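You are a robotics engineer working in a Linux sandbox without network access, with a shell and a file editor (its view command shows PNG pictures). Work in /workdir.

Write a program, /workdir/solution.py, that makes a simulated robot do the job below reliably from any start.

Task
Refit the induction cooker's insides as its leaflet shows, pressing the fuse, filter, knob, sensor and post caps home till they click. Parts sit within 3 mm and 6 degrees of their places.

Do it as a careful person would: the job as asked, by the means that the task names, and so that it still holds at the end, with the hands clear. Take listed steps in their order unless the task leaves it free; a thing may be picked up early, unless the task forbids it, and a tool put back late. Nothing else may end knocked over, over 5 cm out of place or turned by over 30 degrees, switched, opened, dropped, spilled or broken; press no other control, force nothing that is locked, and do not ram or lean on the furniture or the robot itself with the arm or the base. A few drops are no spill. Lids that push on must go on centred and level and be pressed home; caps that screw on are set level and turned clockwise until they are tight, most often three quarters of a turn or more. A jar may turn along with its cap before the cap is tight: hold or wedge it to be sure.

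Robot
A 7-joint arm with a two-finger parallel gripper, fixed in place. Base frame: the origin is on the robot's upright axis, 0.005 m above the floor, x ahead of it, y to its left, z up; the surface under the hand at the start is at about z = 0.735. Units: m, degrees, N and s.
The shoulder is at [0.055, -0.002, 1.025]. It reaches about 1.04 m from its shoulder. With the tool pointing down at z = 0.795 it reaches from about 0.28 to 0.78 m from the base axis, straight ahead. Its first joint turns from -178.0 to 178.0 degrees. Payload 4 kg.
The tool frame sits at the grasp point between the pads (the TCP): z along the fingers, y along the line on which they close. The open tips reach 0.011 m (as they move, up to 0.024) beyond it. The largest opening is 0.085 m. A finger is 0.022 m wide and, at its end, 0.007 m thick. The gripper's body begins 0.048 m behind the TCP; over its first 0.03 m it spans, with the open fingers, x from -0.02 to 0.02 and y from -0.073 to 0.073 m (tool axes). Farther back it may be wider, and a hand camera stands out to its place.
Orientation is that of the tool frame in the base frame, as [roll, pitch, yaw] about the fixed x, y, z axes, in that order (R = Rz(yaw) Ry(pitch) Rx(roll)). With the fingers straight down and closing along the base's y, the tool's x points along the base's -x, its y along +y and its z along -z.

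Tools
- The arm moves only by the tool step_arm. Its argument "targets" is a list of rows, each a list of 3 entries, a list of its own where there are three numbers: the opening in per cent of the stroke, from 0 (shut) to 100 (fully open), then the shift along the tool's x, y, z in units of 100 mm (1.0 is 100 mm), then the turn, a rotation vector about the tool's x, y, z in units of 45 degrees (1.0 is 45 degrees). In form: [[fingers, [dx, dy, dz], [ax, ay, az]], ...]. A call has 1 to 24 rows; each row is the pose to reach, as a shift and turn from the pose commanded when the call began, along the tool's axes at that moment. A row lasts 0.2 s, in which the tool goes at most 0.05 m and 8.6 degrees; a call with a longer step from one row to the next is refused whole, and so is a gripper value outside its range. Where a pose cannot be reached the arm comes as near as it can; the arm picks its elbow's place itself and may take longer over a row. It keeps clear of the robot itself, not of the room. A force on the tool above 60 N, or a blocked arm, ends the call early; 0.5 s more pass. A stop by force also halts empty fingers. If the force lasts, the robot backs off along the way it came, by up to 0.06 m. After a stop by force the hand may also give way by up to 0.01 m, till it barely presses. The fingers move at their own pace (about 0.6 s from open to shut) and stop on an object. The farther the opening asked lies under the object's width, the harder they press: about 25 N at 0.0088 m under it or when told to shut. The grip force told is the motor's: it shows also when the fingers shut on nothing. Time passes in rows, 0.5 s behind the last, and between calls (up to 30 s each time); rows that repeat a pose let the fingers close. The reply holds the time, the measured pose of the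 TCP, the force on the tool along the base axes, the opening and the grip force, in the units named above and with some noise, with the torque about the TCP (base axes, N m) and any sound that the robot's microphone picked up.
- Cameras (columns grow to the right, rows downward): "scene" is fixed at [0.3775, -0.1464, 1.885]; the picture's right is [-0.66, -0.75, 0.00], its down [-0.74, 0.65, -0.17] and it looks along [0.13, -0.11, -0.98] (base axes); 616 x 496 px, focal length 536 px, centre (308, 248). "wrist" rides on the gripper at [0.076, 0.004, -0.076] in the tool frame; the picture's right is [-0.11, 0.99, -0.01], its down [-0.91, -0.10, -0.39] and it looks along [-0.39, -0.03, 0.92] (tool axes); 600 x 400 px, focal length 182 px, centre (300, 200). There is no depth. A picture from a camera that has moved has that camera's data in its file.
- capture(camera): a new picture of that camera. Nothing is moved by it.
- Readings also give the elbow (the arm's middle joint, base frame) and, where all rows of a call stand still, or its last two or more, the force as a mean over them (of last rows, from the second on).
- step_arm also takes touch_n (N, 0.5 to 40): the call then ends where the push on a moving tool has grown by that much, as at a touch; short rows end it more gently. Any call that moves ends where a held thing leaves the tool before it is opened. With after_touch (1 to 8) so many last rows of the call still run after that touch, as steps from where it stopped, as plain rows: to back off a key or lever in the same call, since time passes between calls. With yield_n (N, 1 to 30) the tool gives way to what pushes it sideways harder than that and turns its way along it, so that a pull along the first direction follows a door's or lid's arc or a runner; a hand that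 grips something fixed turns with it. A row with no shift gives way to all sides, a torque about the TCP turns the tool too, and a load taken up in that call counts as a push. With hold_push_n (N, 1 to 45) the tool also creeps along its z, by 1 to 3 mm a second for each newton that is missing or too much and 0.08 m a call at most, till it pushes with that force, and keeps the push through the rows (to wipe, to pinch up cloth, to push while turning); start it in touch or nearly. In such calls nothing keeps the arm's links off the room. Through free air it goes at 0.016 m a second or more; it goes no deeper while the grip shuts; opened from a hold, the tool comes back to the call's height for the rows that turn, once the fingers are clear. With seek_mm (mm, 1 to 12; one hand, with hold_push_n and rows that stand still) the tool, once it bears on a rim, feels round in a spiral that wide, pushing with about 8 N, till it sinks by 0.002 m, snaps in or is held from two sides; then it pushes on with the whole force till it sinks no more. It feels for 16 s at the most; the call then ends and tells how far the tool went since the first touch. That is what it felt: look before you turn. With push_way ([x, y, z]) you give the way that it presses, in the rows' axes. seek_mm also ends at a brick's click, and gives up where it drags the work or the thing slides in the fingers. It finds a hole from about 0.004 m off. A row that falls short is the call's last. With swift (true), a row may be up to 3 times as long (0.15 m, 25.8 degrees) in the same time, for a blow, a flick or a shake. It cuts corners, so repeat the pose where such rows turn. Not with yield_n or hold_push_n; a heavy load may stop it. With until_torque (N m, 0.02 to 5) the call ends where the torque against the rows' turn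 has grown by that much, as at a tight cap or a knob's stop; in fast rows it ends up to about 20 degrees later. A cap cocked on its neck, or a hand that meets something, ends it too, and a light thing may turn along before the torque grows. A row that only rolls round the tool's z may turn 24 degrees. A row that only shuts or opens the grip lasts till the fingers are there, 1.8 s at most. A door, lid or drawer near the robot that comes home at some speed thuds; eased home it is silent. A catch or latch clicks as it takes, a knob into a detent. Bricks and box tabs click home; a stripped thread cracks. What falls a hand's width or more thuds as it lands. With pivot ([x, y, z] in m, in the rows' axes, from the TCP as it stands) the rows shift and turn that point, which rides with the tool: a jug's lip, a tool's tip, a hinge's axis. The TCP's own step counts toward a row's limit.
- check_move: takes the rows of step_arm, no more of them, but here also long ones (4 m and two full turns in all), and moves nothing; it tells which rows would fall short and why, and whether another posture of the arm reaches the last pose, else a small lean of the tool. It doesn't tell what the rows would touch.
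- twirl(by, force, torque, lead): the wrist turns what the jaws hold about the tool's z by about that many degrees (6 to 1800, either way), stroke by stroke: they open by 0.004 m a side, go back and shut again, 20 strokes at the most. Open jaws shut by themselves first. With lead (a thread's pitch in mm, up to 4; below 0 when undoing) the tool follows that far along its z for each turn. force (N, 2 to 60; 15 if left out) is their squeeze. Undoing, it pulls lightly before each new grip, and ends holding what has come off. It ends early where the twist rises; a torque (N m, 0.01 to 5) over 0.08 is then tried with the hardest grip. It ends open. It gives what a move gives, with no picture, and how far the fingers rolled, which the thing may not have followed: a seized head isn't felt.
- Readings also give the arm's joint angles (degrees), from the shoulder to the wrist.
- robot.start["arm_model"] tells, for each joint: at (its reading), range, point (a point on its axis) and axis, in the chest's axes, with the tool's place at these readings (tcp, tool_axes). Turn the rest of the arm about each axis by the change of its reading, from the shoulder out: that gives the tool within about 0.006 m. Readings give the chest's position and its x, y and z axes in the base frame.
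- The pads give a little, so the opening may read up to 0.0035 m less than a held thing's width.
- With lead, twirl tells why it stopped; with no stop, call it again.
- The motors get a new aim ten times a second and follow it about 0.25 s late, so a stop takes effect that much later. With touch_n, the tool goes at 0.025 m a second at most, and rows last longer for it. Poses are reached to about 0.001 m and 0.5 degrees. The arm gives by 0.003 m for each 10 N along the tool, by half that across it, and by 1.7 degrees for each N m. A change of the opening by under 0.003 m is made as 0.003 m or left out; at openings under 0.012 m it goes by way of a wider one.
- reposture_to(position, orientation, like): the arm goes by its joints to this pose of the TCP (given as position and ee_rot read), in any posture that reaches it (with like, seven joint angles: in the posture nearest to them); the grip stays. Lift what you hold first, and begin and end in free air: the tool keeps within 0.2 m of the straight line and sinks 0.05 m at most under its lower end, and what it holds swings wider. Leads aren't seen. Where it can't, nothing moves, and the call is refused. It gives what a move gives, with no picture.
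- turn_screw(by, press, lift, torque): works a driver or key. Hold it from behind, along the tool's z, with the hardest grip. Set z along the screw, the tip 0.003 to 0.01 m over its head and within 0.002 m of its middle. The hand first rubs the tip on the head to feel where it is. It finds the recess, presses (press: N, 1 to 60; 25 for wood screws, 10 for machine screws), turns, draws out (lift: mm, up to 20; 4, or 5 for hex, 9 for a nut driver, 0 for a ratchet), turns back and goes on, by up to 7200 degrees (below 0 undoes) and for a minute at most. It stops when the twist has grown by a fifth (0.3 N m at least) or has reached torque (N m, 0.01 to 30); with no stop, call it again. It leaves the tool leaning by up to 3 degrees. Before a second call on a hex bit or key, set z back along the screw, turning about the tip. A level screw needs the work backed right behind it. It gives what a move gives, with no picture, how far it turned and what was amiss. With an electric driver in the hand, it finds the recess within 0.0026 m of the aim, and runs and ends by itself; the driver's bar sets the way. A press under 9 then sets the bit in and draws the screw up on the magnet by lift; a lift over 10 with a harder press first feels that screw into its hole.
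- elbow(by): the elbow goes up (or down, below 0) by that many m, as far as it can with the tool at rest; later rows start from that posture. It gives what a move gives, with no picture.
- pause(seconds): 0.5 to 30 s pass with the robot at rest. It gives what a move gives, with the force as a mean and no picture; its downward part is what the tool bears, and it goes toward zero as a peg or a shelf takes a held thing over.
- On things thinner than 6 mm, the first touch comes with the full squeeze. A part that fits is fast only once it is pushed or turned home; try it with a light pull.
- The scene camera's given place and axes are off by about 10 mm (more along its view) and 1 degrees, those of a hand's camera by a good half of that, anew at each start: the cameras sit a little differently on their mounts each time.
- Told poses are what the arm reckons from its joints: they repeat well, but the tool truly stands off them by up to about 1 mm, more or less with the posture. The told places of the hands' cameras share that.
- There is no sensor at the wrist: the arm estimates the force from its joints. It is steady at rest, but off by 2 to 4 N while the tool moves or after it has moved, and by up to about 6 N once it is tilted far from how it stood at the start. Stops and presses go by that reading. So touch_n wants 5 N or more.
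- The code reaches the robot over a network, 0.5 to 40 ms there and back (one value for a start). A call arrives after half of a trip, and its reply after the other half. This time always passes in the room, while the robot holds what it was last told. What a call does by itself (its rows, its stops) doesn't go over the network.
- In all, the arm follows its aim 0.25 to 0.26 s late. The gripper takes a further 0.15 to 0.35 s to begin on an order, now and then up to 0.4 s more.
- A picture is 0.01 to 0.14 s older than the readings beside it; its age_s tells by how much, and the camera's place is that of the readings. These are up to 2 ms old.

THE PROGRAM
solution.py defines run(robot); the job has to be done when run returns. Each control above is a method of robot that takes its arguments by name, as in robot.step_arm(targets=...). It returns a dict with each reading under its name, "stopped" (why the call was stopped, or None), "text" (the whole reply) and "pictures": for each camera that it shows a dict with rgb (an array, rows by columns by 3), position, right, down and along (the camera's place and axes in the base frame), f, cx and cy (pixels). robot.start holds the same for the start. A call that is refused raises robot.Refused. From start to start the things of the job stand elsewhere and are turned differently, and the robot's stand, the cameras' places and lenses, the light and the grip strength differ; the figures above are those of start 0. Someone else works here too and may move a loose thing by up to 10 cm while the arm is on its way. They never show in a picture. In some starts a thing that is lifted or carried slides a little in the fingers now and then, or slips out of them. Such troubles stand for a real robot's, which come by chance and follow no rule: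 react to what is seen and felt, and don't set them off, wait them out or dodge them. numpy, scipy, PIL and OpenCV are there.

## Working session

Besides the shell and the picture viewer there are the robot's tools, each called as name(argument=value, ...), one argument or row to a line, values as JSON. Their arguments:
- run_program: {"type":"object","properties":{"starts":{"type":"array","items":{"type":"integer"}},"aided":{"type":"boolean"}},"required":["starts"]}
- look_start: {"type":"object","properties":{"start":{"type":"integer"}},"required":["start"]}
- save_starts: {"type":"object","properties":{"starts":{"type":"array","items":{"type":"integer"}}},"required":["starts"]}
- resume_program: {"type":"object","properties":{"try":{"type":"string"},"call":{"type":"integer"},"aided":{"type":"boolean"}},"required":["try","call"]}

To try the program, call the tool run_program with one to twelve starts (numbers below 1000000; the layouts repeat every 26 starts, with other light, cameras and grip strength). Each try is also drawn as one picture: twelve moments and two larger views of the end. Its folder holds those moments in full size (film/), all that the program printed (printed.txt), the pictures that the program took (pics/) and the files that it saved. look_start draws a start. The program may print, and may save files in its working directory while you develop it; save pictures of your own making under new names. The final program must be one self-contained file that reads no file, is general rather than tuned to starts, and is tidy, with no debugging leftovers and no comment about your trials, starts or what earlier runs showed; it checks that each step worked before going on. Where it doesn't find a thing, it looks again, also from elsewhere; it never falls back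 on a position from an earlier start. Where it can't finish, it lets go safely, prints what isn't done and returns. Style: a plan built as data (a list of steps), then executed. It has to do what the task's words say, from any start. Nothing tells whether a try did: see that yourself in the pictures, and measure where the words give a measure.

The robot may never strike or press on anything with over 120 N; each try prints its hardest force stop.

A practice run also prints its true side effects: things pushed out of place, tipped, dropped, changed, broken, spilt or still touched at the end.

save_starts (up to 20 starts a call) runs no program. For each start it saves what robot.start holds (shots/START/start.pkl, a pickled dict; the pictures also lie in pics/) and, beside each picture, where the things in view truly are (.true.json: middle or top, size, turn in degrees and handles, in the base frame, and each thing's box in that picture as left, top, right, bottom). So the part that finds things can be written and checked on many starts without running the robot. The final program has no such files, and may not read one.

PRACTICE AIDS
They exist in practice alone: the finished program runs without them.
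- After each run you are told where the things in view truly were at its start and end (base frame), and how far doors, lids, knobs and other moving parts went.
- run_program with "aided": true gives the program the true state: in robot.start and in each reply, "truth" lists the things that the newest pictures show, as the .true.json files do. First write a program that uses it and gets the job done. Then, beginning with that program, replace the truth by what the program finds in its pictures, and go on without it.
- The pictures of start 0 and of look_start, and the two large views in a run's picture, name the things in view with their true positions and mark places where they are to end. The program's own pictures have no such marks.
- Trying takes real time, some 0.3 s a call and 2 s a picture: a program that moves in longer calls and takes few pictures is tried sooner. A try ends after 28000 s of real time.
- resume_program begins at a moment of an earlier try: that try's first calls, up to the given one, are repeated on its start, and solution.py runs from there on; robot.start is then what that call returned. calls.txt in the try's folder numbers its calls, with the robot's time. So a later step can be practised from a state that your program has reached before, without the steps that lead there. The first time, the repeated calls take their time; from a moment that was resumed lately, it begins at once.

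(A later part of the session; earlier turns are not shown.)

```bash
cd /workdir && ls && wc -l src/*.py dev/*.py && cat src/f_job.py
```

```text
dev
pics
runs
shots
solution.py
src
start0
v
   171 src/a_geom.py
   195 src/b_models.py
   220 src/c_view.py
   262 src/d_find.py
   131 src/e_arm.py
   639 src/f_job.py
    42 dev/aided.py
    45 dev/ba.py
    40 dev/cal1.py
    21 dev/cal2.py
    12 dev/clips.py
    47 dev/common.py
    16 dev/crop.py
    14 dev/hand1.py
    42 dev/hand2.py
    42 dev/hooks.py
     9 dev/lay.py
    13 dev/leaf.py
    20 dev/leaf2.py
    11 dev/leaf3.py
    12 dev/lint.py
    16 dev/mk.py
    15 dev/mont.py
    29 dev/ortho.py
    11 dev/ov.py
    57 dev/pmodels.py
    48 dev/refine.py
     9 dev/res.py
    14 dev/sheet.py
     6 dev/show.py
     5 dev/t0.py
    15 dev/t1.py
    20 dev/t2.py
    20 dev/t3.py
     6 dev/t3s.py
    12 dev/t4.py
    19 dev/t5.py
    21 dev/t6.py
    18 dev/tab.py
    24 dev/tones.py
    10 dev/x1.py
    52 dev/xlib.py
  2431 total


# ---------------------------------------------------------------- what stands on the table

Hold = namedtuple("Hold", "tool width cost")
MARGIN = 10
ON_SIDE = [turned(y=90), turned(y=-90), turned(x=90), turned(x=-90)]


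def resting(kind, scale, turn=np.eye(4)):
    """A body, turned so, with its foot on the origin."""
    body = Body(kind, turn, scale)
    return body.posed(shifted(turn, -body.foot))


def rests(kind, scale):
    """The ways in which a kind of part can lie, upright first."""
    turns = [np.eye(4)]
    if kind.weight == 1 and kind is not FUSE:
        turns += ON_SIDE[::4 if kind.period < 180 else 2] + [turned(x=180)] * (kind is not SLEEVE)
    return [resting(kind, scale, turn) for turn in turns]


def symmetries(kind):
    rolls = (0, -10, 10, -18, 18, -23, 23) if kind is FUSE else (0,)
    return [at(yaw=yaw) @ turned(x=roll) for roll in rolls for yaw in range(0, 360, kind.period)]


def holds(part):
    """Poses of the tool in the part's frame, the most upright first."""
    found = []
    for grip in part.kind.grips:
        width, extra = grip.width * part.scale, 12 * (grip.width != part.kind.grips[0].width)
        for lean in range(-60, 61, 6) if part.is_upright else range(-180, 180, 10):
            sine = np.sin(np.radians(lean))
            if abs(lean) <= 60:
                along, depth = np.sign(lean) * max(0, 11 - 2 / (abs(sine) + 1e-6)), 0
                rise = (11 - abs(along)) * abs(sine)
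            else:
                along, depth, rise = 0, 5, 4
            for flip in (-90, 90):
                middle = at(*np.array(grip[:3]) * part.scale + rise * UP, grip.yaw + flip)
                tool = middle @ turned(x=180) @ turned(y=lean) @ at(along, 0, depth - fingertip(width))
                found.append(Hold(tool, width, abs(lean) + extra))
    return sorted(found, key=lambda hold: hold.cost)


def squared_up(where, hold, kind):
    """A part's pose in the tool frame once the closing pads have centred it and laid its faces flat."""
    if kind.period != ROUND and kind is not COIL:
        tip = at(z=fingertip(hold.width))
        where = tip @ turned(*np.degrees(np.cross((where @ hold.tool)[:3, 1], (0, 1, 0)))) @ inv(tip) @ where
    return shifted(where, (0, -apply(where @ hold.tool, fingertip(hold.width) * UP)[1], 0))


class Bench:
    """The things on the table as they were last seen: the cooker, the loose parts and the fixtures."""

    def __init__(self):
        self.table, self.scale, self.strength = 740, 1.0, STRENGTH
        self.cooker, self.loose, self.fixtures = [], [], []
        self.decoys, self.ground = [], []

    def others(self, *bodies):
        return [b for b in self.cooker + self.loose + self.fixtures if b not in bodies]

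    def seat(self, step):
        host = next(b for b in self.cooker if b.kind is step.host)
        return host.pose @ at(*step.seat[:3, 3] * self.scale)

    def seats(self, step):
        return [self.seat(step) @ turn for turn in symmetries(step.kind)]

    def missing(self, kind):
        return sum(step.kind is kind for step in PLAN) - sum(b.kind is kind for b in self.others())

    def whole_cooker(self):
        """The cooker as one body, in its own frame."""
        back = inv(self.cooker[0].frame)
        solids = [solid for b in self.cooker for solid in moved(back @ b.frame, *b.shape.solids)]
        return Body(CHASSIS._replace(shape=Shape(solids)), np.eye(4), self.scale)

    def move_cooker(self, move):
        for body in self.cooker:
            body.pose = move @ body.pose

    def surfaces(self, area, step):
        """The spots of an area, each lifted onto the cooker where that stands."""
        spots = area(step)
        for body in self.cooker:
            spots[:, 2] = np.maximum(spots[:, 2], plumb(body, spots[:, :2])[0])
        return spots

    def is_on_cooker(self, part):
        return any(part.gap(b, 3) < 3 for b in self.cooker)

    def play(self, part):
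        """The spread of a loose part's pose: if it touches the cooker, it may lie askew."""
        return (5, 5, 5, 10, 10, 10) if self.is_on_cooker(part) else part.play

    def candidates(self, search, kind, area, any_way_up, count=5):
        """What a picture shows of a kind of part in an area, the best first."""
        guises = rests(kind, self.scale)[:None if any_way_up else 1]
        if kind is FUSE:
            guises = [resting(LOADED_CRADLE, self.scale)] + guises * any_way_up
        finds = [find for guise in guises
                 for find in search.find(guise, partial(self.surfaces, area) if any_way_up else area, count, self.play)]
        finds = [find for find in finds if all(find.body.gap(b, 0) > -4 for b in search.known)
                 and all(k is not kind or norm(find.body.middle - spot) > 12 for k, spot in self.decoys)]
        return sorted(finds, key=lambda find: -find.score - 0.08 * find.body.is_upright)

    def mark_ground(self, body):
        """Where something has stood, there is table."""
        self.ground.append(body.corners[body.corners[:, 2] < self.table + 8, :2])

    def adopt(self, body):
        self.mark_ground(body)
        if body.kind is LOADED_CRADLE:
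            self.fixtures.append(Body(CRADLE, body.pose, self.scale))
            body = Body(FUSE, body.pose @ at(z=FUSE_HEIGHT * self.scale), self.scale)
        self.loose.append(body)
        return body

    def forget(self, part):
        self.loose.remove(part)
        self.fixtures = [b for b in self.fixtures if not (b.kind is CRADLE and part.kind is FUSE and b.gap(part, 2) < 2)]

    def survey(self, view, kinds, any_way_up, least):
        """Adopt the missing parts of these kinds that a picture shows well enough."""
        search = Search(view, self.others())
        for kind in kinds:
            for find in self.candidates(search, kind, partial(sector, self.table), any_way_up, self.missing(kind) + 4):
                if self.missing(kind) and find.score > least and all(find.body.gap(b, 0) > -4 for b in self.loose):
                    note('survey', kind.name, np.array(find[1:3]), find.body.middle, find.body.pose[2, :3])
                    self.adopt(find.body)
                    search.add(find.body)

    def find_leaflet(self, search):
        area = partial(sector, self.table, radii=(550, 1200))
        for find in search.find_any_size(LEAFLET, np.arange(0.88, 1.2, 0.04), area)[:1]:
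            note('leaflet', np.array(find[1:3]), find.body.middle, find.body.scale)
            self.fixtures = [b for b in self.fixtures if b.kind is not LEAFLET] + [find.body]
            self.mark_ground(find.body)

    def room(self, part, view):
        """A function that tells how far points on the table are from anything but this part."""
        xs = ys = np.arange(-1200, 1200, 4)
        cells, search = grid(xs, ys, [self.table]), Search(view, self.others())
        pixels = project(view.camera(), cells).reshape(len(ys), -1, 2)
        strange = norm(sample(search.unexplained, pixels) * (0.6, 1, 1), axis=2) > 0.2
        taken = strange & (sample(search.background, pixels)[..., 3] > 9e4) | ~view.shows(pixels)
        taken = cv2.morphologyEx(np.uint8(taken), cv2.MORPH_OPEN, np.ones((3, 3)))
        for body in self.others(part):
            cv2.fillConvexPoly(taken, cv2.convexHull(np.int32((body.corners[:, :2] - xs[0]) / 4)), 1)
        distances = 4 * cv2.distanceTransform(1 - taken, cv2.DIST_L2, 3)
        return lambda points: sample(distances, (points[..., :2] - xs[0]) / 4)

    def rate(self, hold, part, where):
        """The cost of having a hold on a part at this pose."""
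        tool = where @ hold.tool
        if max(stretch(tool), stretch(raised(tool, 40)) - 5) > REACH or tool[2, 2] > -0.42 or abs(tool[2, 1]) > 0.6:
            return np.inf
        hands = [hand(tool, round(hold.width + extra)) for extra in (0, MARGIN)]
        if min(h.foot[2] for h in hands) < self.table + 0.8:
            return np.inf
        room = min(h.gap(b, 20) - 12 if b.kind is LEAFLET else h.gap(b, 8) for h in hands for b in self.others(part))
        if room < 0.7:
            return np.inf
        _, _, _, roll, _, inward = polar(tool)
        overload = max(0, strain(tool, part.kind.weight * self.scale ** 3) - self.strength)
        return (40 / room + 30 * overload + abs(roll) / 40 + 2 * max(0, abs(roll) - 160) + max(0, inward)
                + max(0, stretch(tool) - 680) / 3 + max(0, 380 - stretch(tool)) + 150 * abs(tool[2, 1]))

    def best_pose(self, hold, part, poses):
        return min(((self.rate(hold, part, T), T) for T in poses), key=lambda choice: choice[0], default=(np.inf, None))

    def choose(self, part, goals):
        """The best hold that serves both where the part lies and at one of the goals; turns the part's frame to it."""
        best, starts = (np.inf, None, part.pose), [part.pose @ T for T in symmetries(part.kind)]
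        for hold in holds(part):
            if hold.cost + 10 < best[0] and hand(part.pose @ hold.tool, round(hold.width + MARGIN)).gap(part, 2) > 0.7:
                cost, start = self.best_pose(hold, part, starts)
                if cost + hold.cost + 5 < best[0]:
                    cost += hold.cost + self.best_pose(hold, part, goals)[0]
                    best = min(best, (cost, hold, start), key=lambda choice: choice[0])
        note('hold', best[0], best[1] and best[1][1:], best[1] and polar(best[2] @ best[1].tool))
        _, hold, part.pose = best
        return hold

    def pressing(self, part, tool):
        """The pose of the shut hand on top of a part: upright if it can be, and turned little from this tool pose."""
        choices = []
        for lean in range(-42, 43, 6):
            tip = turned(x=180) @ turned(y=lean) @ at(11 * np.sign(lean), 0, -fingertip(0))
            for turn in range(-180, 180, 180 if part.kind is FUSE else 30):
                top = at(*part.middle[:2], part.corners[:, 2].max(), heading(tool[:, 0]) + turn)
                choices.append((self.rate(Hold(tip, 0, 0), part, top) + abs(lean) + abs(turn) / 10, top @ tip))
        note('pressing', min(c[0] for c in choices))
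        cost, goal = min(choices, key=lambda choice: choice[0])
        if cost == np.inf:
            raise Trouble(f"the fingers cannot get at the {part.kind.name}")
        return goal

    def layings(self, step, part, view):
        """Lists of poses for a part on the bare table: those from which it can go to its seat, then one for each rest."""
        room, spots = self.room(part, view), sector(self.table, 10, (380, 800))
        spots = spots[Delaunay(np.vstack(self.ground)).find_simplex(spots[:, :2]) >= 0]
        effort = ((norm((spots - SHOULDER)[:, :2], axis=1) - 540) / 25) ** 2 + norm(spots - self.cooker[0].foot, axis=1) / 30

        def laid(rest):
            for body in (rest.posed(at(yaw=yaw) @ rest.pose) for yaw in range(0, 360, 15)):
                clear = room(spots[:, None] + apply(body.frame, body.shape.sparse[::3])).min(1)
                best = np.argmin(effort + 600 / np.clip(clear - 4, 1, 60))
                if clear[best] > 6:
                    turns = range(0, 1 if rest.is_upright else 360, max(part.kind.period, 90))
                    yield from (shifted(body.pose, spots[best]) @ at(yaw=turn) for turn in turns)

        lists, seated = [list(laid(rest)) for rest in rests(part.kind, self.scale)], part.posed(self.seat(step))
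        hold = self.choose(seated, self.seats(step))
        handy = [T for T in lists[0] if hold and any(self.rate(hold, part, T @ turn) < 60 for turn in symmetries(part.kind))]
        return [handy, *lists]


# ---------------------------------------------------------------- skills

HOME = from_polar(-45, 420, 1030)
PARKED = from_polar(-110, 330, 1080)
TOUR = [from_polar(azimuth, 560, 930, roll) for azimuth in (-90, -65, -40, -15, 10) for roll in (-90, 90)]
# Views of the chassis: the hand's roll, lean, height over the table and distance from the middle.
CHASSIS_VIEWS = ((-160, 0, 190, 70), (-150, -25, 130, -10), (-70, 0, 130, 60),
                 (0, 20, 140, 110), (70, 0, 130, 60), (150, -25, 130, -10))
SIZES = np.arange(0.87, 1.16, 0.03)
LARGEST_FIRST = (COIL, POWER_BOARD, DISPLAY, FAN, FILTER, FUSE, HEAT_SINK, KNOB, SLEEVE, CAP, SENSOR)
NUDGES = ((0, 0), (0, 0), (1.2, 0), (-1.2, 0), (0, 1), (0, -1))
PRESSES = (16, 26, 33, 39, 45, 45)
SLIDE_SPREAD = (0.5, 0.5, 1.2)
SIGHT_ERROR = 0.35
ATTEMPTS = 12
BORNE_OUT = 0.28


class Fitter:
    """Carries out the steps of the plan."""

    def __init__(self, robot):
        self.robot, self.arm, self.bench = robot, Arm(robot), Bench()
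        self.scene, self.wrist = Camera(), Camera()
        self.step = self.held = self.hold = self.grip_support = None
        self.upset = False

    # ---- moving

    def in_hand(self, tool=None):
        return [self.held.posed((self.arm.pose if tool is None else tool) @ self.held.pose)] if self.held else []

    def moving(self, tool):
        return [hand(tool, round(min(self.arm.opening, self.arm.asked + STROKE * bool(self.held)))), *self.in_hand(tool)]

    def aloft(self, tool):
        """The tool pose raised till the hand and its load pass over the cooker and the parts."""
        top = max([self.bench.table] + [b.corners[:, 2].max() for b in self.bench.cooker + self.bench.loose])
        return raised(tool, max(0, top + 14 - min(b.foot[2] for b in self.moving(tool))))

    def is_free(self, tool):
        return stretch(tool) < REACH + 4 and all(a.gap(b, 15) >= 15 for b in self.bench.fixtures if b.kind is LEAFLET
                                                 for a in (hand(tool, round(self.arm.asked)), *self.moving(tool)))

    def pulled_in(self, tool):
        place = polar(tool)
        while not self.is_free(from_polar(*place)) and place[1] > 350:
            place[1] -= 5
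        return from_polar(*place)

    def move(self, goal, pace, **options):
        if not self.arm.line(goal, pace, **options):
            raise Trouble(f"the arm fell short ({self.arm.stopped})")

    def rise(self):
        goal = self.aloft(self.arm.pose)
        if goal[2, 3] > self.arm.pose[2, 3] + 4:
            self.move(goal, 15)
< truncated lines 334-379 >
...e - SHOULDER) + roll)
            self.travel(middle @ at(-back) @ turned(x=180) @ turned(y=lean))
            views.append(self.look())
        learn_table(views[0], bench.table)
        for view in views[::-1]:
            lens_from_fingers(views)
            for find in Search(view).find_any_size(CHASSIS, SIZES, partial(disc, rough.foot, 140))[:1]:
                chassis, support = lens_from_chassis(views, find.body)
                note('calibration', self.wrist.lens, chassis.pose[:3, 3], turn_of(chassis.pose), chassis.scale, support)
                if support > 0.36:
                    bench.cooker, bench.table, bench.scale = [chassis], chassis.pose[2, 3], chassis.scale
                    learn_cast(views[0], bench.others())
                    return True
        return False

    def get_ready(self):
        """Measure the cameras, the table's height and the parts' size on the chassis; then find the parts."""
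        bench = self.bench
        self.arm.reposture(HOME)
        self.arm.asked = STROKE
        if not any(map(self.calibrate, chain((self.overview() for _ in range(2)), self.lookouts()))):
            raise Trouble("the chassis was not found")
        view = self.overview()
        bench.mark_ground(bench.cooker[0])
        lens_from_known(view, bench.cooker[0])
        note('scene lens', self.scene.lens)
        bench.find_leaflet(Search(view, bench.cooker))
        learn_cast(view, bench.others())
        bench.survey(view, LARGEST_FIRST, False, 1.0)

    def locate(self, kind):
        """A loose part of this kind: a known one, or else one from new pictures."""
        bench, views = self.bench, []

        def known():
            return next((b for b in bench.loose[::-1] if b.kind is kind), None)

        if not known():
            self.arm.asked = STROKE
            for view in self.lookouts():
                views.append(view)
                bench.survey(view, [kind], True, 1.05)
                if known():
                    break
        for view in views:
            if not known():
                bench.survey(view, [kind], True, 0.75)
        if not known():
            bench.decoys.clear()
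            raise Trouble(f"the {kind.name} was not found")
        return known()

    def inspect(self, part):
        """Go over a loose part and find it from close by, also if it has been moved or has fallen over."""
        bench, kind = self.bench, part.kind
        self.arm.asked = STROKE
        azimuth = heading(part.middle - SHOULDER)
        self.travel(at(*part.foot + 70 * UP, azimuth) @ at(-45) @ turned(x=180) @ turned(y=12))
        bench.forget(part)
        search = Search(self.look(), bench.others())
        for radius, any_way_up in ((25, self.upset or not part.is_upright), (140, True)):
            area = partial(disc, np.r_[part.middle[:2], bench.table], radius)
            finds = bench.candidates(search, kind, area, any_way_up)[:1]
            finds += [search.judge(part, bench.play(part))] if bench.is_on_cooker(part) else []
            for find in sorted(finds, key=lambda f: -f.score)[:1]:
                note('inspect', np.array(find[1:3]), find.body.middle - part.middle, find.body.pose[2, :3])
                if find.score > 0.8 and find.support > BORNE_OUT:
                    return bench.adopt(find.body)
        bench.decoys.append((kind, part.middle))
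        raise Trouble(f"the {kind.name} is not where it was seen")

    def track_part(self, part, views):
        bench = self.bench
        part.pose = fit([part], views, bench.play(part), bench.others(part)).move @ part.pose
        support = fit([part], views[-1:], [0.01] * 6, bench.others(part), stages=((1,),)).support
        note('track', part.middle, support)
        if support < BORNE_OUT:
            raise Trouble(f"the {part.kind.name} does not lie as it was seen")

    def track_cooker(self, view):
        """Correct the cooker's pose from a close view; False if it is not where it was."""
        bench = self.bench
        move, support = fit(bench.cooker, [view], (3, 3, 0.5, 0.02, 0.02, 1), self.in_hand() + bench.loose)
        note('cooker', apply(move, bench.cooker[0].middle) - bench.cooker[0].middle, turn_of(move)[2], support)
        if support > 0.33:
            bench.move_cooker(move)
        return support > 0.33

    def seek_cooker(self, view):
        bench = self.bench
        whole, area = bench.whole_cooker(), partial(disc, bench.cooker[0].pose[:3, 3], 160)
        for view in chain([view], self.lookouts()):
            for find in Search(view, self.in_hand() + bench.loose + bench.fixtures).find(whole, area, 3)[:1]:
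                note('seek cooker', np.array(find[1:3]), find.body.pose[:3, 3] - bench.cooker[0].pose[:3, 3])
                if find.support > 0.36:
                    bench.move_cooker(find.body.pose @ inv(bench.cooker[0].pose))
                    return
        raise Trouble("the cooker was not found again")

    def track_held(self, view):
        """Follow a slight slide of the part in the fingers; after a greater one, it has to be taken anew."""
        tool, (part,) = self.arm.pose, self.in_hand()
        move, support = fit([part], [view], (0.01, 0.01, 3, 0.01, 3, 0.01), self.bench.others(), tool)
        slide, tilt = apply(move, part.middle) - part.middle, norm(turn_of(move))
        note('held', slide @ tool[:3, 2], tilt, support, self.grip_support, self.arm.opening, true_offset(part, tool[:3, :3]))
        if support < 0.5 * self.grip_support or norm(slide) > 3 or tilt > 2 + 40 / part.radius:
            raise Trouble(f"the {part.kind.name} has slid in the fingers")
        across = unit(np.cross(part.middle - view.eye, tool[:3, 1]))
        likely = np.square(SLIDE_SPREAD) * across
        self.held.pose = inv(tool) @ shifted(part.pose, likely * (slide @ across) / (likely @ across + SIGHT_ERROR ** 2))

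    # ---- handling

    def pick(self, part, hold):
        arm, bench = self.arm, self.bench
        arm.asked = min(STROKE, hold.width + 30)
        self.travel(part.pose @ hold.tool)
        views = [self.look()]
        self.track_part(part, views)
        arm.asked = hold.width + MARGIN
        self.move(raised(part.pose @ hold.tool, 26), 15)
        views.append(self.look())
        self.track_part(part, views)
        self.move(part.pose @ hold.tool, 4, touch_n=10)
        self.track_part(part, [views[-1], self.look()])
        self.upset = True
        arm.set_opening(0)
        note('width', arm.opening, hold.width)
        if not -4 < arm.opening - hold.width < 2.5:
            arm.set_opening(hold.width + MARGIN)
            raise Trouble(f"the fingers did not close on the {part.kind.name}")
        bench.loose.remove(part)
        self.hold, self.held = hold, part.posed(squared_up(inv(arm.pose) @ part.pose, hold, part.kind))
        self.grip_support = fit(self.in_hand(), [self.look()], [0.3] * 6, bench.others()).support
        self.lift_off()

    def lift_off(self):
        """Lift the part; where the stretched arm is too weak for that, first draw it nearer."""
        arm, bench, ground = self.arm, self.bench, self.arm.pose[2, 3]
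        arm.line(raised(arm.pose, 8), 4)
        for _ in range(12):
            if arm.pose[2, 3] > ground + 5.5:
                return
            nearer = from_polar(*arm.polar - (0, 12, 0, 0, 0, 0))
            if any(a.gap(b, 3) < 3 for a in self.moving(nearer) for b in bench.others()):
                break
            arm.line(nearer, 4)
        bench.strength = min(bench.strength, strain(arm.pose, self.held.kind.weight * bench.scale ** 3)) - 1
        self.release()
        raise Trouble("the part could not be lifted")

    def release(self):
        """Let go of the part where it is, and draw the fingers off it."""
        (part,) = self.in_hand()
        self.arm.set_opening(self.hold.width + MARGIN)
        self.held = None
        self.bench.loose.append(part)
        self.move(raised(self.arm.pose, 28), 6)
        return part

    def put_aside(self, layings):
        """Put the part down on the table, as nearly upright as the hold allows."""
        arm = self.arm
        choices = (self.bench.best_pose(self.hold, self.held, poses) for poses in layings)
        goal = next((T @ inv(self.held.pose) for cost, T in choices if cost < np.inf), None)
        if goal is None:
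            raise Trouble(f"there is no room to put the {self.held.kind.name} down")
        note('aside', polar(goal), (goal @ self.held.pose)[2, :3])
        self.travel(goal)
        self.move(raised(goal, 20), 12)
        self.arm.lower(goal)
        self.held.pose = inv(arm.pose) @ goal @ self.held.pose
        self.release()

    def fetch(self, step):
        """Take up the step's part with a hold that suits its seat, if need be after setting it down anew."""
        bench = self.bench
        for _ in range(4):
            part = self.inspect(self.locate(step.kind))
            if (part.is_upright or part.kind is FUSE) and (hold := bench.choose(part, bench.seats(step))):
                return self.pick(part, hold)
            layings = bench.layings(step, part, self.overview())
            hold = next(filter(None, (bench.choose(part, poses) for poses in layings)), None)
            if not hold:
                break
            self.pick(part, hold)
            self.put_aside(layings)
        raise Trouble(f"the hand cannot get at the {step.kind.name}")

    def insert(self, step):
        """Line the part up over its seat by sight and lower it by touch."""
        bench, entry = self.bench, step.entry * self.bench.scale

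        def tool(height):
            return bench.seat(step) @ at(z=height) @ turn @ inv(self.held.pose)

        for _ in range(3):
            cost, seat = bench.best_pose(self.hold, self.held, bench.seats(step))
            if cost == np.inf:
                raise Trouble("the hold does not suit the seat")
            turn = inv(bench.seat(step)) @ seat
            self.travel(tool(entry + 12))
            self.track_held(view := self.look())
            if self.track_cooker(view):
                break
            self.seek_cooker(view)
        self.move(tool(entry + 7), 5, touch_n=10)
        for nudge in NUDGES:
            self.track_held(view := self.look())
            if not self.track_cooker(view):
                raise Trouble("the cooker has moved")
            aside = at(yaw=heading(self.arm.pose[:, 0]))[:3, :2] @ nudge
            self.move(shifted(tool(entry + 3), aside), 3)
            height = self.arm.lower(shifted(tool(0), aside))
            if 2.5 < height < entry - 1:
                self.arm.push(14, rub=1.5)
                height = self.arm.pose[2, 3] - tool(0)[2, 3]
                note('rubbed', (self.arm.pose - tool(0))[:3, 3], self.arm.force)
                self.arm.ease()
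            if self.arm.opening < 0.5 * self.hold.width:
                raise Trouble(f"the {step.kind.name} slipped out")
            if height < 2.5 + 1.5 * step.clicks:
                return turn
            self.move(tool(entry + 7), 4)
        raise Trouble(f"the {step.kind.name} does not go into its seat")

    def press_home(self, part, clicks):
        """Press on the part with the shut fingertips, harder and harder, till there is one click more."""
        arm, bench = self.arm, self.bench
        goal = bench.pressing(part, arm.pose)
        arm.set_opening(0)
        if norm(turn_of(inv(arm.pose) @ goal)) > 3:
            self.travel(goal)
        for rub in (0, 1.5, 2.5):
            self.move(raised(goal, 9), 6)
            self.arm.lower(goal)
            if rub:
                arm.push(10, rub)
            for force in PRESSES:
                if arm.clicks <= clicks:
                    arm.push(force)
                    note('pressed', force, (arm.pose - goal)[:3, 3], arm.force)
            if arm.clicks <= clicks:
                arm.line(raised(arm.pose, -rub), 0.5, rest=3)
            arm.line(raised(arm.pose, 30), 5)
            if arm.clicks > clicks:
                return
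        raise Trouble(f"the {part.kind.name} did not click")

    def check_seated(self, step, part, turn, lift):
        """See that a released part lies on its seat, or above it by no more than about lift."""
        bench, view = self.bench, self.look()
        self.track_cooker(view)
        part.pose = bench.seat(step) @ turn
        close, free = (fit([part], [view], np.multiply(spread, (1, 1, 1, 1, 1, part.play[5] / 10)), bench.others(part))
                       for spread in ((0.2, 0.2, lift, 0.01, 0.01, 0.2), (3, 3, 3, 3, 3, 3)))
        off = norm(apply(free.move, part.corners) - part.corners, axis=1).max()
        note('seated', apply(close.move, part.middle) - part.middle, off, free.support, close.support)
        if close.support < BORNE_OUT or (off > 3 + lift and close.support < 0.75 * free.support):
            part.pose = free.move @ part.pose
            raise Trouble(f"the {part.kind.name} does not sit in its place")
        part.pose[:2] = (close.move @ part.pose)[:2]

    def empty_hand(self):
        """After a mishap: put down what the hand still holds, and go up."""
        self.arm.pause()
        if self.held and self.arm.opening < 0.5 * self.hold.width:
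            self.held = None
        if self.held:
            self.put_aside(self.bench.layings(self.step, self.held, self.overview()))
        self.rise()

    def carry_out(self, step):
        self.step, self.upset = step, False
        for attempts_left in range(ATTEMPTS)[::-1]:
            try:
                self.empty_hand()
                self.fetch(step)
                clicks = self.arm.clicks
                turn = self.insert(step)
                self.check_seated(step, part := self.release(), turn, 2 if step.clicks else 0.2)
                if step.clicks and self.arm.clicks <= clicks:
                    self.press_home(part, clicks)
                    self.arm.set_opening(self.hold.width + MARGIN)
                    self.check_seated(step, part, turn, 0.2)
                self.bench.loose.remove(part)
                self.bench.cooker.append(part)
                return
            except (Trouble, self.robot.Refused) as trouble:
                note('TROUBLE', trouble)
                if not attempts_left:
                    raise
                print(f"Once more, as {trouble}.")

    def withdraw(self):
        with suppress(Trouble, self.robot.Refused):
            self.empty_hand()
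        with suppress(Trouble, self.robot.Refused):
            self.travel(PARKED)


def run(robot):
    fitter, steps = Fitter(robot), list(PLAN)
    try:
        fitter.get_ready()
        while steps:
            note('=====', steps[0].kind.name)
            fitter.carry_out(steps[0])
            steps.pop(0)
        print("All parts are fitted.")
    except (Trouble, robot.Refused) as trouble:
        print(f"Stopped, as {trouble}. Not done: {', '.join(step.kind.name for step in steps)}.")
    fitter.withdraw()
```

```bash
cd /workdir && sed -n 255,345p src/f_job.py
```

```text
    def moving(self, tool):
        return [hand(tool, round(min(self.arm.opening, self.arm.asked + STROKE * bool(self.held)))), *self.in_hand(tool)]

    def aloft(self, tool):
        """The tool pose raised till the hand and its load pass over the cooker and the parts."""
        top = max([self.bench.table] + [b.corners[:, 2].max() for b in self.bench.cooker + self.bench.loose])
        return raised(tool, max(0, top + 14 - min(b.foot[2] for b in self.moving(tool))))

    def is_free(self, tool):
        return stretch(tool) < REACH + 4 and all(a.gap(b, 15) >= 15 for b in self.bench.fixtures if b.kind is LEAFLET
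                                                 for a in (hand(tool, round(self.arm.asked)), *self.moving(tool)))

    def pulled_in(self, tool):
        place = polar(tool)
        while not self.is_free(from_polar(*place)) and place[1] > 350:
            place[1] -= 5
        return from_polar(*place)

    def move(self, goal, pace, **options):
        if not self.arm.line(goal, pace, **options):
            raise Trouble(f"the arm fell short ({self.arm.stopped})")

    def rise(self):
        goal = self.aloft(self.arm.pose)
        if goal[2, 3] > self.arm.pose[2, 3] + 4:
            self.move(goal, 15)

    def travel(self, goal):
        """Go up, then round the robot to above the goal, clear of the leaflet."""
        self.rise()
        first, last = self.arm.polar, polar(self.pulled_in(self.aloft(goal)))
        for radius in (None, 600, 500, 400):
            stops = [first, *(np.r_[p[0], min(p[1], radius), p[2:]] for p in (first, last) if radius), last]
            poses = [T for a, b in zip(stops, stops[1:]) for T in sweep(a, b, 25 if self.held else 42)]
            if all(map(self.is_free, poses[2:])):
                break
        if not self.arm.follow([self.aloft(T) for T in poses]):
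            raise Trouble(f"the arm was stopped on its way ({self.arm.stopped})")

    # ---- looking

    def look(self):
        self.arm.pause()
        picture = self.robot.capture(camera="wrist")["pictures"]["wrist"]
        return View(picture, self.wrist, hand(self.arm.pose, self.arm.opening))

    def overview(self):
        self.travel(PARKED)
        return View(self.robot.capture(camera="scene")["pictures"]["scene"], self.scene)

    def lookouts(self):
        """Pictures of the table: from the fixed camera, then from the hand at one place after another."""
        yield self.overview()
        for place in TOUR:
            self.travel(place)
            yield self.look()

    def calibrate(self, view):
        """Find the chassis in a picture and view it from all round; True if the views agree."""
        bench = self.bench
        learn_table(view, bench.table)
        search = Search(view)
        finds = search.find_any_size(CHASSIS, SIZES, partial(sector, bench.table))
        if not finds or finds[0].score < 0.7:
            return False
        bench.cooker = [rough := finds[0].body]
        note('rough', np.array(finds[0][1:3]), rough.middle, rough.scale)
        if not bench.fixtures:
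            bench.find_leaflet(search)
        views = []
        for roll, lean, height, back in CHASSIS_VIEWS:
            middle = at(*rough.foot + height * UP, heading(rough.middle - SHOULDER) + roll)
            self.travel(middle @ at(-back) @ turned(x=180) @ turned(y=lean))
            views.append(self.look())
        learn_table(views[0], bench.table)
        for view in views[::-1]:
            lens_from_fingers(views)
            for find in Search(view).find_any_size(CHASSIS, SIZES, partial(disc, rough.foot, 140))[:1]:
                chassis, support = lens_from_chassis(views, find.body)
                note('calibration', self.wrist.lens, chassis.pose[:3, 3], turn_of(chassis.pose), chassis.scale, support)
                if support > 0.36:
                    bench.cooker, bench.table, bench.scale = [chassis], chassis.pose[2, 3], chassis.scale
                    learn_cast(views[0], bench.others())
                    return True
        return False

    def get_ready(self):
        """Measure the cameras, the table's height and the parts' size on the chassis; then find the parts."""
        bench = self.bench
        self.arm.reposture(HOME)
```

```bash
cd /workdir && cat src/a_geom.py src/b_models.py
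```

```text
"""Refit the insides of an induction cooker in the order of its leaflet.

Every part has a solid model that is fitted to the edges in the cameras' pictures: on the table, in the
fingers and in its seat.  The job is the list PLAN, which run() works through step by step.
Lengths are in mm, angles in degrees and forces in N; poses are 4x4 matrices.
"""
from collections import namedtuple
from contextlib import suppress
from copy import copy
from functools import lru_cache, partial
from itertools import chain

import cv2
import numpy as np
from numpy.linalg import inv, norm
from scipy.interpolate import NearestNDInterpolator
from scipy.spatial import Delaunay
from scipy.spatial.distance import cdist
from scipy.spatial.transform import Rotation


class Trouble(Exception):
    """A step did not go as planned."""


# ---------------------------------------------------------------- poses

UP = np.array([0, 0, 1.0])


def pose(shift=(0, 0, 0), turn=(0, 0, 0)):
    """A pose from a shift and a rotation vector."""
    T = np.eye(4)
    T[:3, :3] = cv2.Rodrigues(np.radians(np.array(turn, float)))[0]
    T[:3, 3] = shift
    return T


def at(x=0, y=0, z=0, yaw=0):
    return pose((x, y, z), (0, 0, yaw))


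def turned(x=0, y=0, z=0):
    return pose(turn=(x, y, z))


def turn_of(T):
    return Rotation.from_matrix(T[:3, :3]).as_rotvec(degrees=True)


def apply(T, points):
    return np.asarray(points) @ T[:3, :3].T + T[:3, 3]


def shifted(T, by):
    return pose(by) @ T


def unit(v):
    return v / np.maximum(norm(v, axis=-1, keepdims=True), 1e-9)


def heading(v):
    return np.degrees(np.arctan2(v[1], v[0]))


def angle(u, v):
    return np.degrees(np.arccos(np.clip(np.dot(u, v), -1, 1)))


def wrap(a, period=360):
    return (a + period / 2) % period - period / 2


def project(P, points):
    """Pixels of points under a 3x4 projection; what lies behind the camera lands far outside."""
    q = apply(P, points)
    return q[..., :2] / np.maximum(q[..., 2:], 1e-3)


# ---------------------------------------------------------------- solid models

Solid = namedtuple("Solid", "bottom top colour")


def prism(outline, z0, z1, colour, top=None):
    """A convex solid over a counter-clockwise outline; with no height, it is a mark on a face."""
    rings = [np.c_[ring, np.full(len(outline), float(z))]
             for ring, z in ((outline, z0), (outline if top is None else top, z1))]
    return Solid(*rings, colour)


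def arc(x, y, r, first=0, last=345, n=24):
    a = np.radians(np.linspace(first, last, n))
    return np.c_[x + r * np.cos(a), y + r * np.sin(a)]


def box(x, y, length, width, z0, z1, colour, corner=0):
    signs = ((1, 1), (-1, 1), (-1, -1), (1, -1))
    outline = [arc(x + sx * (length / 2 - corner), y + sy * (width / 2 - corner), corner,
                   90 * k, 90 * k + 90, 4 if corner else 1) for k, (sx, sy) in enumerate(signs)]
    return prism(np.vstack(outline), z0, z1, colour)


def rod(x, y, r, z0, z1, colour, top_r=None, n=24):
    rings = [arc(x, y, radius * (1 + 3.3 / n ** 2), 0, 360 - 360 / n, n) for radius in (r, top_r or r)]
    return prism(rings[0], z0, z1, colour, rings[1])


def moved(T, *solids):
    return [Solid(apply(T, s.bottom), apply(T, s.top), s.colour) for s in solids]


class Shape:
    """A union of convex solids, with points sampled along its edges."""

    def __init__(self, solids, spacing=1.0):
        self.solids, self.spacing = solids, spacing
        self.planes, edges = [], []
        for bottom, top, _ in solids:
            up = unit(np.cross(bottom, np.roll(bottom, -1, 0)).sum(0))
            is_mark = np.allclose(bottom, top)
            top = top + up * 0.02 * is_mark
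            sides = unit(np.cross(np.roll(bottom, -1, 0) - bottom, top - bottom))
            self.planes.append(np.c_[np.vstack([sides, up, -up]),
                                     np.r_[(sides * bottom).sum(1), up @ top[0], -up @ bottom[0]]])
            for k in range(len(bottom)):
                edges.append((top[k - 1], top[k], up, up if is_mark else sides[k - 1]))
                if not is_mark:
                    edges += [(bottom[k - 1], bottom[k], -up, sides[k - 1]), (bottom[k], top[k], sides[k - 1], sides[k])]
        self.edges = np.array(edges)
        lengths = norm(self.edges[:, 1] - self.edges[:, 0], axis=1)
        along = np.interp(np.arange(spacing / 2, lengths.sum(), spacing), np.r_[0, lengths.cumsum()],
                          np.arange(len(lengths) + 1))
        self.along = along
        first, last, self.face_a, self.face_b = self.edges[np.minimum(along.astype(int), len(edges) - 1)].swapaxes(0, 1)
        self.points = first + (last - first) * (along % 1)[:, None]
        self.tangents = unit(last - first)
        self.creased = abs((self.face_a * self.face_b).sum(1) - 0.9) > 0.09999
        self.rank = np.arange(len(along)) * 0.618034 % 1
        self.sparse = self.points[::max(1, round(2 / spacing))]
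        corners = [np.vstack(s[:2]) for s in solids]
        self.boxes = np.array([(c.min(0), c.max(0)) for c in corners])
        self.centres = np.array([c.mean(0) for c in corners])
        self.radii = np.array([norm(c - c.mean(0), axis=1).max() for c in corners])
        self.corners = np.vstack(corners)
        self.low, self.high = self.corners.min(0), self.corners.max(0)
        self.middle = (self.low + self.high) / 2

    def cast(self, eye, rays):
        """The first hit of each ray eye + t * ray: its t, the solid's number (-1: none) and the face's normal."""
        depth, solid, normal = np.full(len(rays), np.inf), np.full(len(rays), -1), np.zeros((len(rays), 3))
        to_centre = self.centres - eye
        near = (to_centre @ unit(rays).T) ** 2 > ((to_centre ** 2).sum(1) - self.radii ** 2)[:, None]
        for k in np.flatnonzero(near.any(1)):
            index, planes = np.flatnonzero(near[k]), self.planes[k]
            slope = rays[index] @ planes[:, :3].T + 1e-12
            t = (planes[:, 3] - planes[:, :3] @ eye) / slope
            entries = np.where(slope < 0, t, 0)
            enter = entries.max(1)
            hit = (enter > 0) & (enter < np.where(slope > 0, t, np.inf).min(1)) & (enter < depth[index])
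            index = index[hit]
            depth[index], solid[index], normal[index] = enter[hit], k, planes[entries[hit].argmax(1), :3]
        return depth, solid, normal

    def gap(self, points, limit):
        """How far the nearest of the points stays from the shape (below 0: inside), up to limit."""
        points = points[((points > self.low - limit) & (points < self.high + limit)).all(1)]
        near = ((points > self.boxes[:, :1] - limit) & (points < self.boxes[:, 1:] + limit)).all(2)
        return min([limit] + [(points[inside] @ planes[:, :3].T - planes[:, 3]).max(1).min()
                              for planes, inside in zip(self.planes, near) if inside.any()])


# ---------------------------------------------------------------- the cooker's parts, at nominal size

COLOURS = dict(table=(146, 129, 99), black=(48, 45, 41), slate=(68, 65, 59), white=(212, 204, 186), green=(52, 90, 52),
               lime=(58, 142, 72), navy=(58, 76, 110), blue=(72, 108, 150), red=(175, 54, 48), yellow=(190, 158, 36),
               copper=(110, 50, 18), brass=(150, 115, 36), wood=(135, 94, 56), metal=(160, 155, 141), hole=(36, 33, 30),
               grey=(100, 98, 90))
POSTS = ((-88, 33), (88, 33), (0, -81))
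COIL_Y = 9
FIN_PITCH = 6.89
FUSE_HEIGHT = 13.2
BOTH = (-1, 1)


def pin(x, y, r, z0, z1, taper):
    return [rod(x, y, r, z0, z1 - taper, "metal", n=16), rod(x, y, r, z1 - taper, z1, "metal", 0.6 * r, n=16)]


def eyelet(x, y):
    return [rod(x, y, 4.75, 2, 2, "white"), rod(x, y, 3, 2.02, 2.02, "hole")]


def chassis_shape():
    solids = [box(0, 0, 240, 280, 4, 8, "slate"), box(0, 138.6, 240, 2.8, 8, 29.7, "slate"),
              box(0, -138.6, 234.4, 2.8, 8, 16.7, "slate"), box(0, 0, 160, 200, 0, 4, "slate")]
    solids += [rod(x, y, 5.4, 8, 14, "slate", n=16) for x in (-85, 0, 85) for y in (58, 118)]
    solids += [box(x, -117, 3.6, 23.6, 8, 13.8, "slate") for x in (-35, 45)]
    for k in BOTH:
        solids += [box(118.6 * k, -1.4, 2.8, 277.2, 8, 23.7, "slate"), rod(68 * k, -117, 5.4, 8, 14, "slate", n=16),
                   box(55 + 24.45 * k, -35, 2.1, 28.8, 8, 17, "white"), box(55, -35 + 15.45 * k, 51, 2.1, 8, 17, "white")]
        solids += pin(85 * k, 58, 2.5, 14, 23, 2) + pin(68 * k, -117, 2.5, 14, 23, 2)
        solids += pin(-55 + 22.5 * k, -35 + 22.5 * k, 2, 8, 22, 1.5)
    for x, y in POSTS:
        solids += [rod(x, y, 6.9, 8, 18, "slate", n=16)] + pin(x, y, 3.5, 18, 60, 3)
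    return Shape(solids)


def power_board_shape():
    solids = [box(0, 0, 190, 80, 0, 2, "green"), box(12, 18, 29.6, 17.6, 2, 27.3, "black"),
              box(12, -16, 29.6, 17.6, 2, 27.3, "black"), rod(62, 19, 13.6, 2, 16.4, "copper"),
              box(-48, -21, 11.8, 9.8, 2, 12.6, "yellow"), box(-71, -20.2, 17.7, 7.6, 2, 5.3, "black"),
              rod(-28, -22, 3, 2, 13.6, "metal", n=16), rod(85.8, 25.7, 4.6, 2, 16.6, "metal", n=16),
              rod(85.6, 7.5, 3.3, 2, 13.8, "metal", n=16)]
    for k in BOTH:
        solids += eyelet(85 * k, -30) + pin(-50 + 33 * k, 16, 1.9, 2, 13.6, 1.5)
        solids += [box(58 + 14 * k, -16, 5.8, 10.4, 2, 6.4, "brass"), box(58 + 21.1 * k, -16, 2.6, 7, 2, 11, "brass")]
        solids += [box(58 + 14 * k, -16 + 6.5 * j, 5.8, 2.6, 2, 13, "brass") for j in BOTH]
    return Shape(solids)


def display_board_shape():
    solids = [box(0, 0, 150, 30, 0, 2, "navy"), box(-8, 0, 41.7, 17.6, 2, 15.9, "metal"),
              box(-8, 0, 41.6, 17.5, 15.9, 15.9, "black"), box(45, 0, 11.6, 11.6, 2, 8, "metal"),
              rod(45, 0, 2.9, 8, 17, "metal", n=16), rod(45, 0, 2.9, 17, 19, "metal", 2, n=16)]
    for k in BOTH:
        solids += eyelet(68 * k, 0) + [box(-47.5 + 6.5 * k, 0, 5.5, 5.5, 2, 5, "metal")]
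    return Shape(solids)


def coil_shape():
    solids = [rod(0, 0, 74.9, 0, 4.7, "black", n=48), rod(0, 0, 70, 4.7, 8, "copper", n=48),
              rod(0, 0, 22.5, 8, 8, "black"), rod(0, 0, 15.9, 4.7, 17.6, "black"), rod(0, 0, 6.2, 17.6, 17.6, "hole")]
    for x, y in POSTS:
        r = np.hypot(x, y - COIL_Y)
        ear = prism(np.vstack([arc(r, 0, 10, -90, 90, 9), [(72, 10), (72, -10)]]), 0, 4.7, "black")
        solids += moved(at(yaw=heading((x, y - COIL_Y))), ear, rod(r, 0, 4.1, 4.7, 4.7, "hole"))
    for a in range(30, 360, 60):
        solids += moved(at(yaw=a), box(45, 0, 58, 2.8, 8, 8.6, "black"))
    return Shape(solids)


def heat_sink_shape():
    return Shape([box(0, 0, 77.7, 35.9, 0, 3.9, "metal", 2)] + [rod(33 * k, 0, 2.5, 3.9, 3.9, "hole") for k in BOTH]
                 + [box(FIN_PITCH * (k - 3.5), 0, 1.5, 35.8, 3.9, 24.9, "metal") for k in range(8)])


def fan_shape():
    return Shape([box(0, 0, 55.8, 55.8, 0, 17.8, "black", 3.9), rod(0, 0, 24.9, 17.8, 17.8, "hole"),
                  rod(0, 0, 9, 17.82, 17.82, "red")]
                 + [rod(22.5 * k, 22.5 * j, 2.5, 17.8, 17.8, "hole") for k in BOTH for j in BOTH], 0.7)


def fuse_shape():
    return Shape(moved(turned(y=90), rod(0, 0, 4.8, -10, 10, "white"), rod(0, 0, 4.8, 10, 18.8, "metal"),
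                       rod(0, 0, 4.8, -18.8, -10, "metal")), 0.5)


def cradle_shape():
    return Shape([box(0, 0, 50, 36, 0, 3.8, "wood")]
                 + [box(15 * k, 7 * j, 5.8, 2.7, 3.8, 13, "wood") for k in BOTH for j in BOTH])


def sensor_shape():
    return Shape([rod(0, 0, 5.3, 0, 8.2, "black"), rod(0, 0, 11, 8.2, 15.5, "white"),
                  rod(0, 0, 11, 15.5, 18, "white", 10.1), rod(0, 0, 6, 18, 18, "metal")], 0.5)


def filter_shape():
    return Shape([box(0, 0, 43.6, 25.7, 0, 23.8, "yellow")], 0.7)


def knob_shape():
    return Shape([rod(0, 0, 12.8, 0, 14.8, "red")], 0.5)


def sleeve_shape():
    return Shape([rod(0, 0, 7.9, 0, 27.8, "blue"), rod(0, 0, 4, 27.8, 27.8, "hole")], 0.5)


def cap_shape():
    return Shape([rod(0, 0, 8.3, 0, 14.8, "lime")], 0.5)


def leaflet_shape():
    rhombus = np.array([(-35, -12), (11, -27), (35, 12), (-10, 27)])
    card = [box(0, 150, 400, 290, -3, 0, "white"), box(113.5, 49, 56, 64, 0, 0, "black"),
            prism(1.3 * rhombus + (-38, 52), 0, 0, "black"), prism(rhombus + (-154, 213), 0, 0, "black")]
    card += [prism(rhombus + spot, 0, 0, "grey")
             for spot in ((-154, 45), (-154, 130), (0, 130), (77, 130), (-77, 213), (154, 213))]
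    card += [box(*spot, 72, 58, 0, 0, "grey") for spot in ((-77, 130), (154, 130), (0, 213), (77, 213))]
    return Shape(moved(turned(x=59), *card), 2)


def fingertip(opening):
    """How far the fingers reach beyond the TCP."""
    return np.sqrt(57.5 ** 2 - (opening / 2 - 5.7) ** 2) - 33.3


def plate(outline, half_width):
    """A piece of the gripper with this outline in the tool's y and z."""
    return moved(turned(y=90) @ at(yaw=90), prism(np.array(outline), -half_width, half_width, "black"))


def link(a, b, half_width, r=6):
    way = heading(b - a)
    return plate(np.vstack([arc(*b, r, way - 90, way + 90, 5), arc(*a, r, way + 90, way + 270, 5)]), half_width)


@lru_cache(100)
def hand_shape(opening):
    y, z = opening / 2, fingertip(opening)
    swing = heading((y - 5.7, z + 33.3)) - 57.3
    root, inner, outer, drive = np.array([(13, -77.9), (y + 7.9, z - 44.5), (y + 25.8, z - 50.6), (30.6, -83.9)])
    knuckle = arc(*drive, 32.1, swing, swing, 1)[0]
    finger = (plate([(y, z), (y, z - 37.2), (y + 6.6, z - 37.2), (y + 6.6, z)], 11)
              + plate([(y + 6, z - 6.9), (y + 6, z - 40), (y + 13.4, z - 40), (y + 13.1, z - 6.9)], 7.5)
              + link(inner, outer, 7.5) + link(inner, root, 12.2) + link(root + 0.66 * (inner - root), root, 17)
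              + link(outer, knuckle, 12) + link(drive, knuckle, 10, 8))
    palm = [box(0, 0, 60, 76, -90, -63, "black", 16), rod(0, 0, 42, -150, -90, "black", n=12),
            rod(0, 0, 50, -350, -150, "black", n=12)]
    cameras = [box(80, 0, 56, 56, -110, -52, "black"), box(55, 0, 60, 100, -200, -110, "black")]
    return Shape(finger + moved(at(yaw=180), *finger) + palm + cameras)


# ---------------------------------------------------------------- the job

# A grip: its middle, the lowest height for the fingertips, the direction they close in and the width they hold.
Grip = namedtuple("Grip", "x y z yaw width")
# A kind of part looks the same after a turn by its period; round parts are tried at every ROUND degrees.
Kind = namedtuple("Kind", "name shape period grips weight", defaults=[1])
ROUND = 15

CHASSIS = Kind("chassis", chassis_shape(), 360, ())
LEAFLET = Kind("leaflet", leaflet_shape(), 360, ())
CRADLE = Kind("fuse rest", cradle_shape(), 180, ())
LOADED_CRADLE = Kind("fuse on its rest", Shape(CRADLE.shape.solids + moved(at(z=FUSE_HEIGHT), *fuse_shape().solids)), 180, ())
POWER_BOARD = Kind("power board", power_board_shape(), 360,
                   (Grip(12, 1, 7, 90, 52), Grip(12, 18, 8, 0, 30), Grip(12, -16, 14, 0, 30)), 3)
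HEAT_SINK = Kind("heat sink", heat_sink_shape(), 180, (Grip(0, 0, 13, 90, 36), Grip(0, 0, 14.5, 0, 50)))
FUSE = Kind("fuse", fuse_shape(), 180, (Grip(0, 0, -3.3, 90, 9.6),))
FILTER = Kind("filter", filter_shape(), 180, (Grip(0, 0, 12, 90, 26), Grip(0, 0, 12, 0, 44)))
FAN = Kind("fan", fan_shape(), 90, (Grip(0, 0, 5, 90, 56),))
DISPLAY = Kind("display board", display_board_shape(), 360, (Grip(-5, 0, 4.5, 90, 18), Grip(-8, 0, 6.5, 0, 42)))
KNOB = Kind("knob", knob_shape(), ROUND, (Grip(0, 0, 3, 90, 25.6),))
SLEEVE = Kind("sleeve", sleeve_shape(), ROUND, (Grip(0, 0, 12, 90, 16),))
COIL = Kind("coil", coil_shape(), 360, tuple(Grip(0, 0, 9.8, yaw, 32) for yaw in range(0, 180, ROUND)), 8)
SENSOR = Kind("heat sensor", sensor_shape(), ROUND, (Grip(0, 0, 9.7, 90, 22),))
CAP = Kind("post cap", cap_shape(), ROUND, (Grip(0, 0, 3, 90, 16.6),))

# A step: the part, what it goes on, its seat there, the height above the seat at which they meet, and whether it clicks.
Step = namedtuple("Step", "kind host seat entry clicks")
PLAN = [
    Step(POWER_BOARD, CHASSIS, at(0, 88, 14), 9, False),
    Step(HEAT_SINK, POWER_BOARD, at(-50, 16, 2), 12, False),
    Step(FUSE, POWER_BOARD, at(58, -16, 11.2), 7, True),
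    Step(FILTER, CHASSIS, at(55, -35, 8), 9, True),
    Step(FAN, CHASSIS, at(-55, -35, 8), 14, False),
    Step(DISPLAY, CHASSIS, at(0, -117, 14), 9, False),
    Step(KNOB, DISPLAY, at(45, 0, 9.1), 10, True),
    *[Step(SLEEVE, CHASSIS, at(x, y, 18), 42, False) for x, y in POSTS],
    Step(COIL, CHASSIS, at(0, COIL_Y, 46), 14, False),
    Step(SENSOR, COIL, at(0, 0, 9.6), 8, True),
    *[Step(CAP, CHASSIS, at(x, y, 51), 9, True) for x, y in POSTS],
]
```

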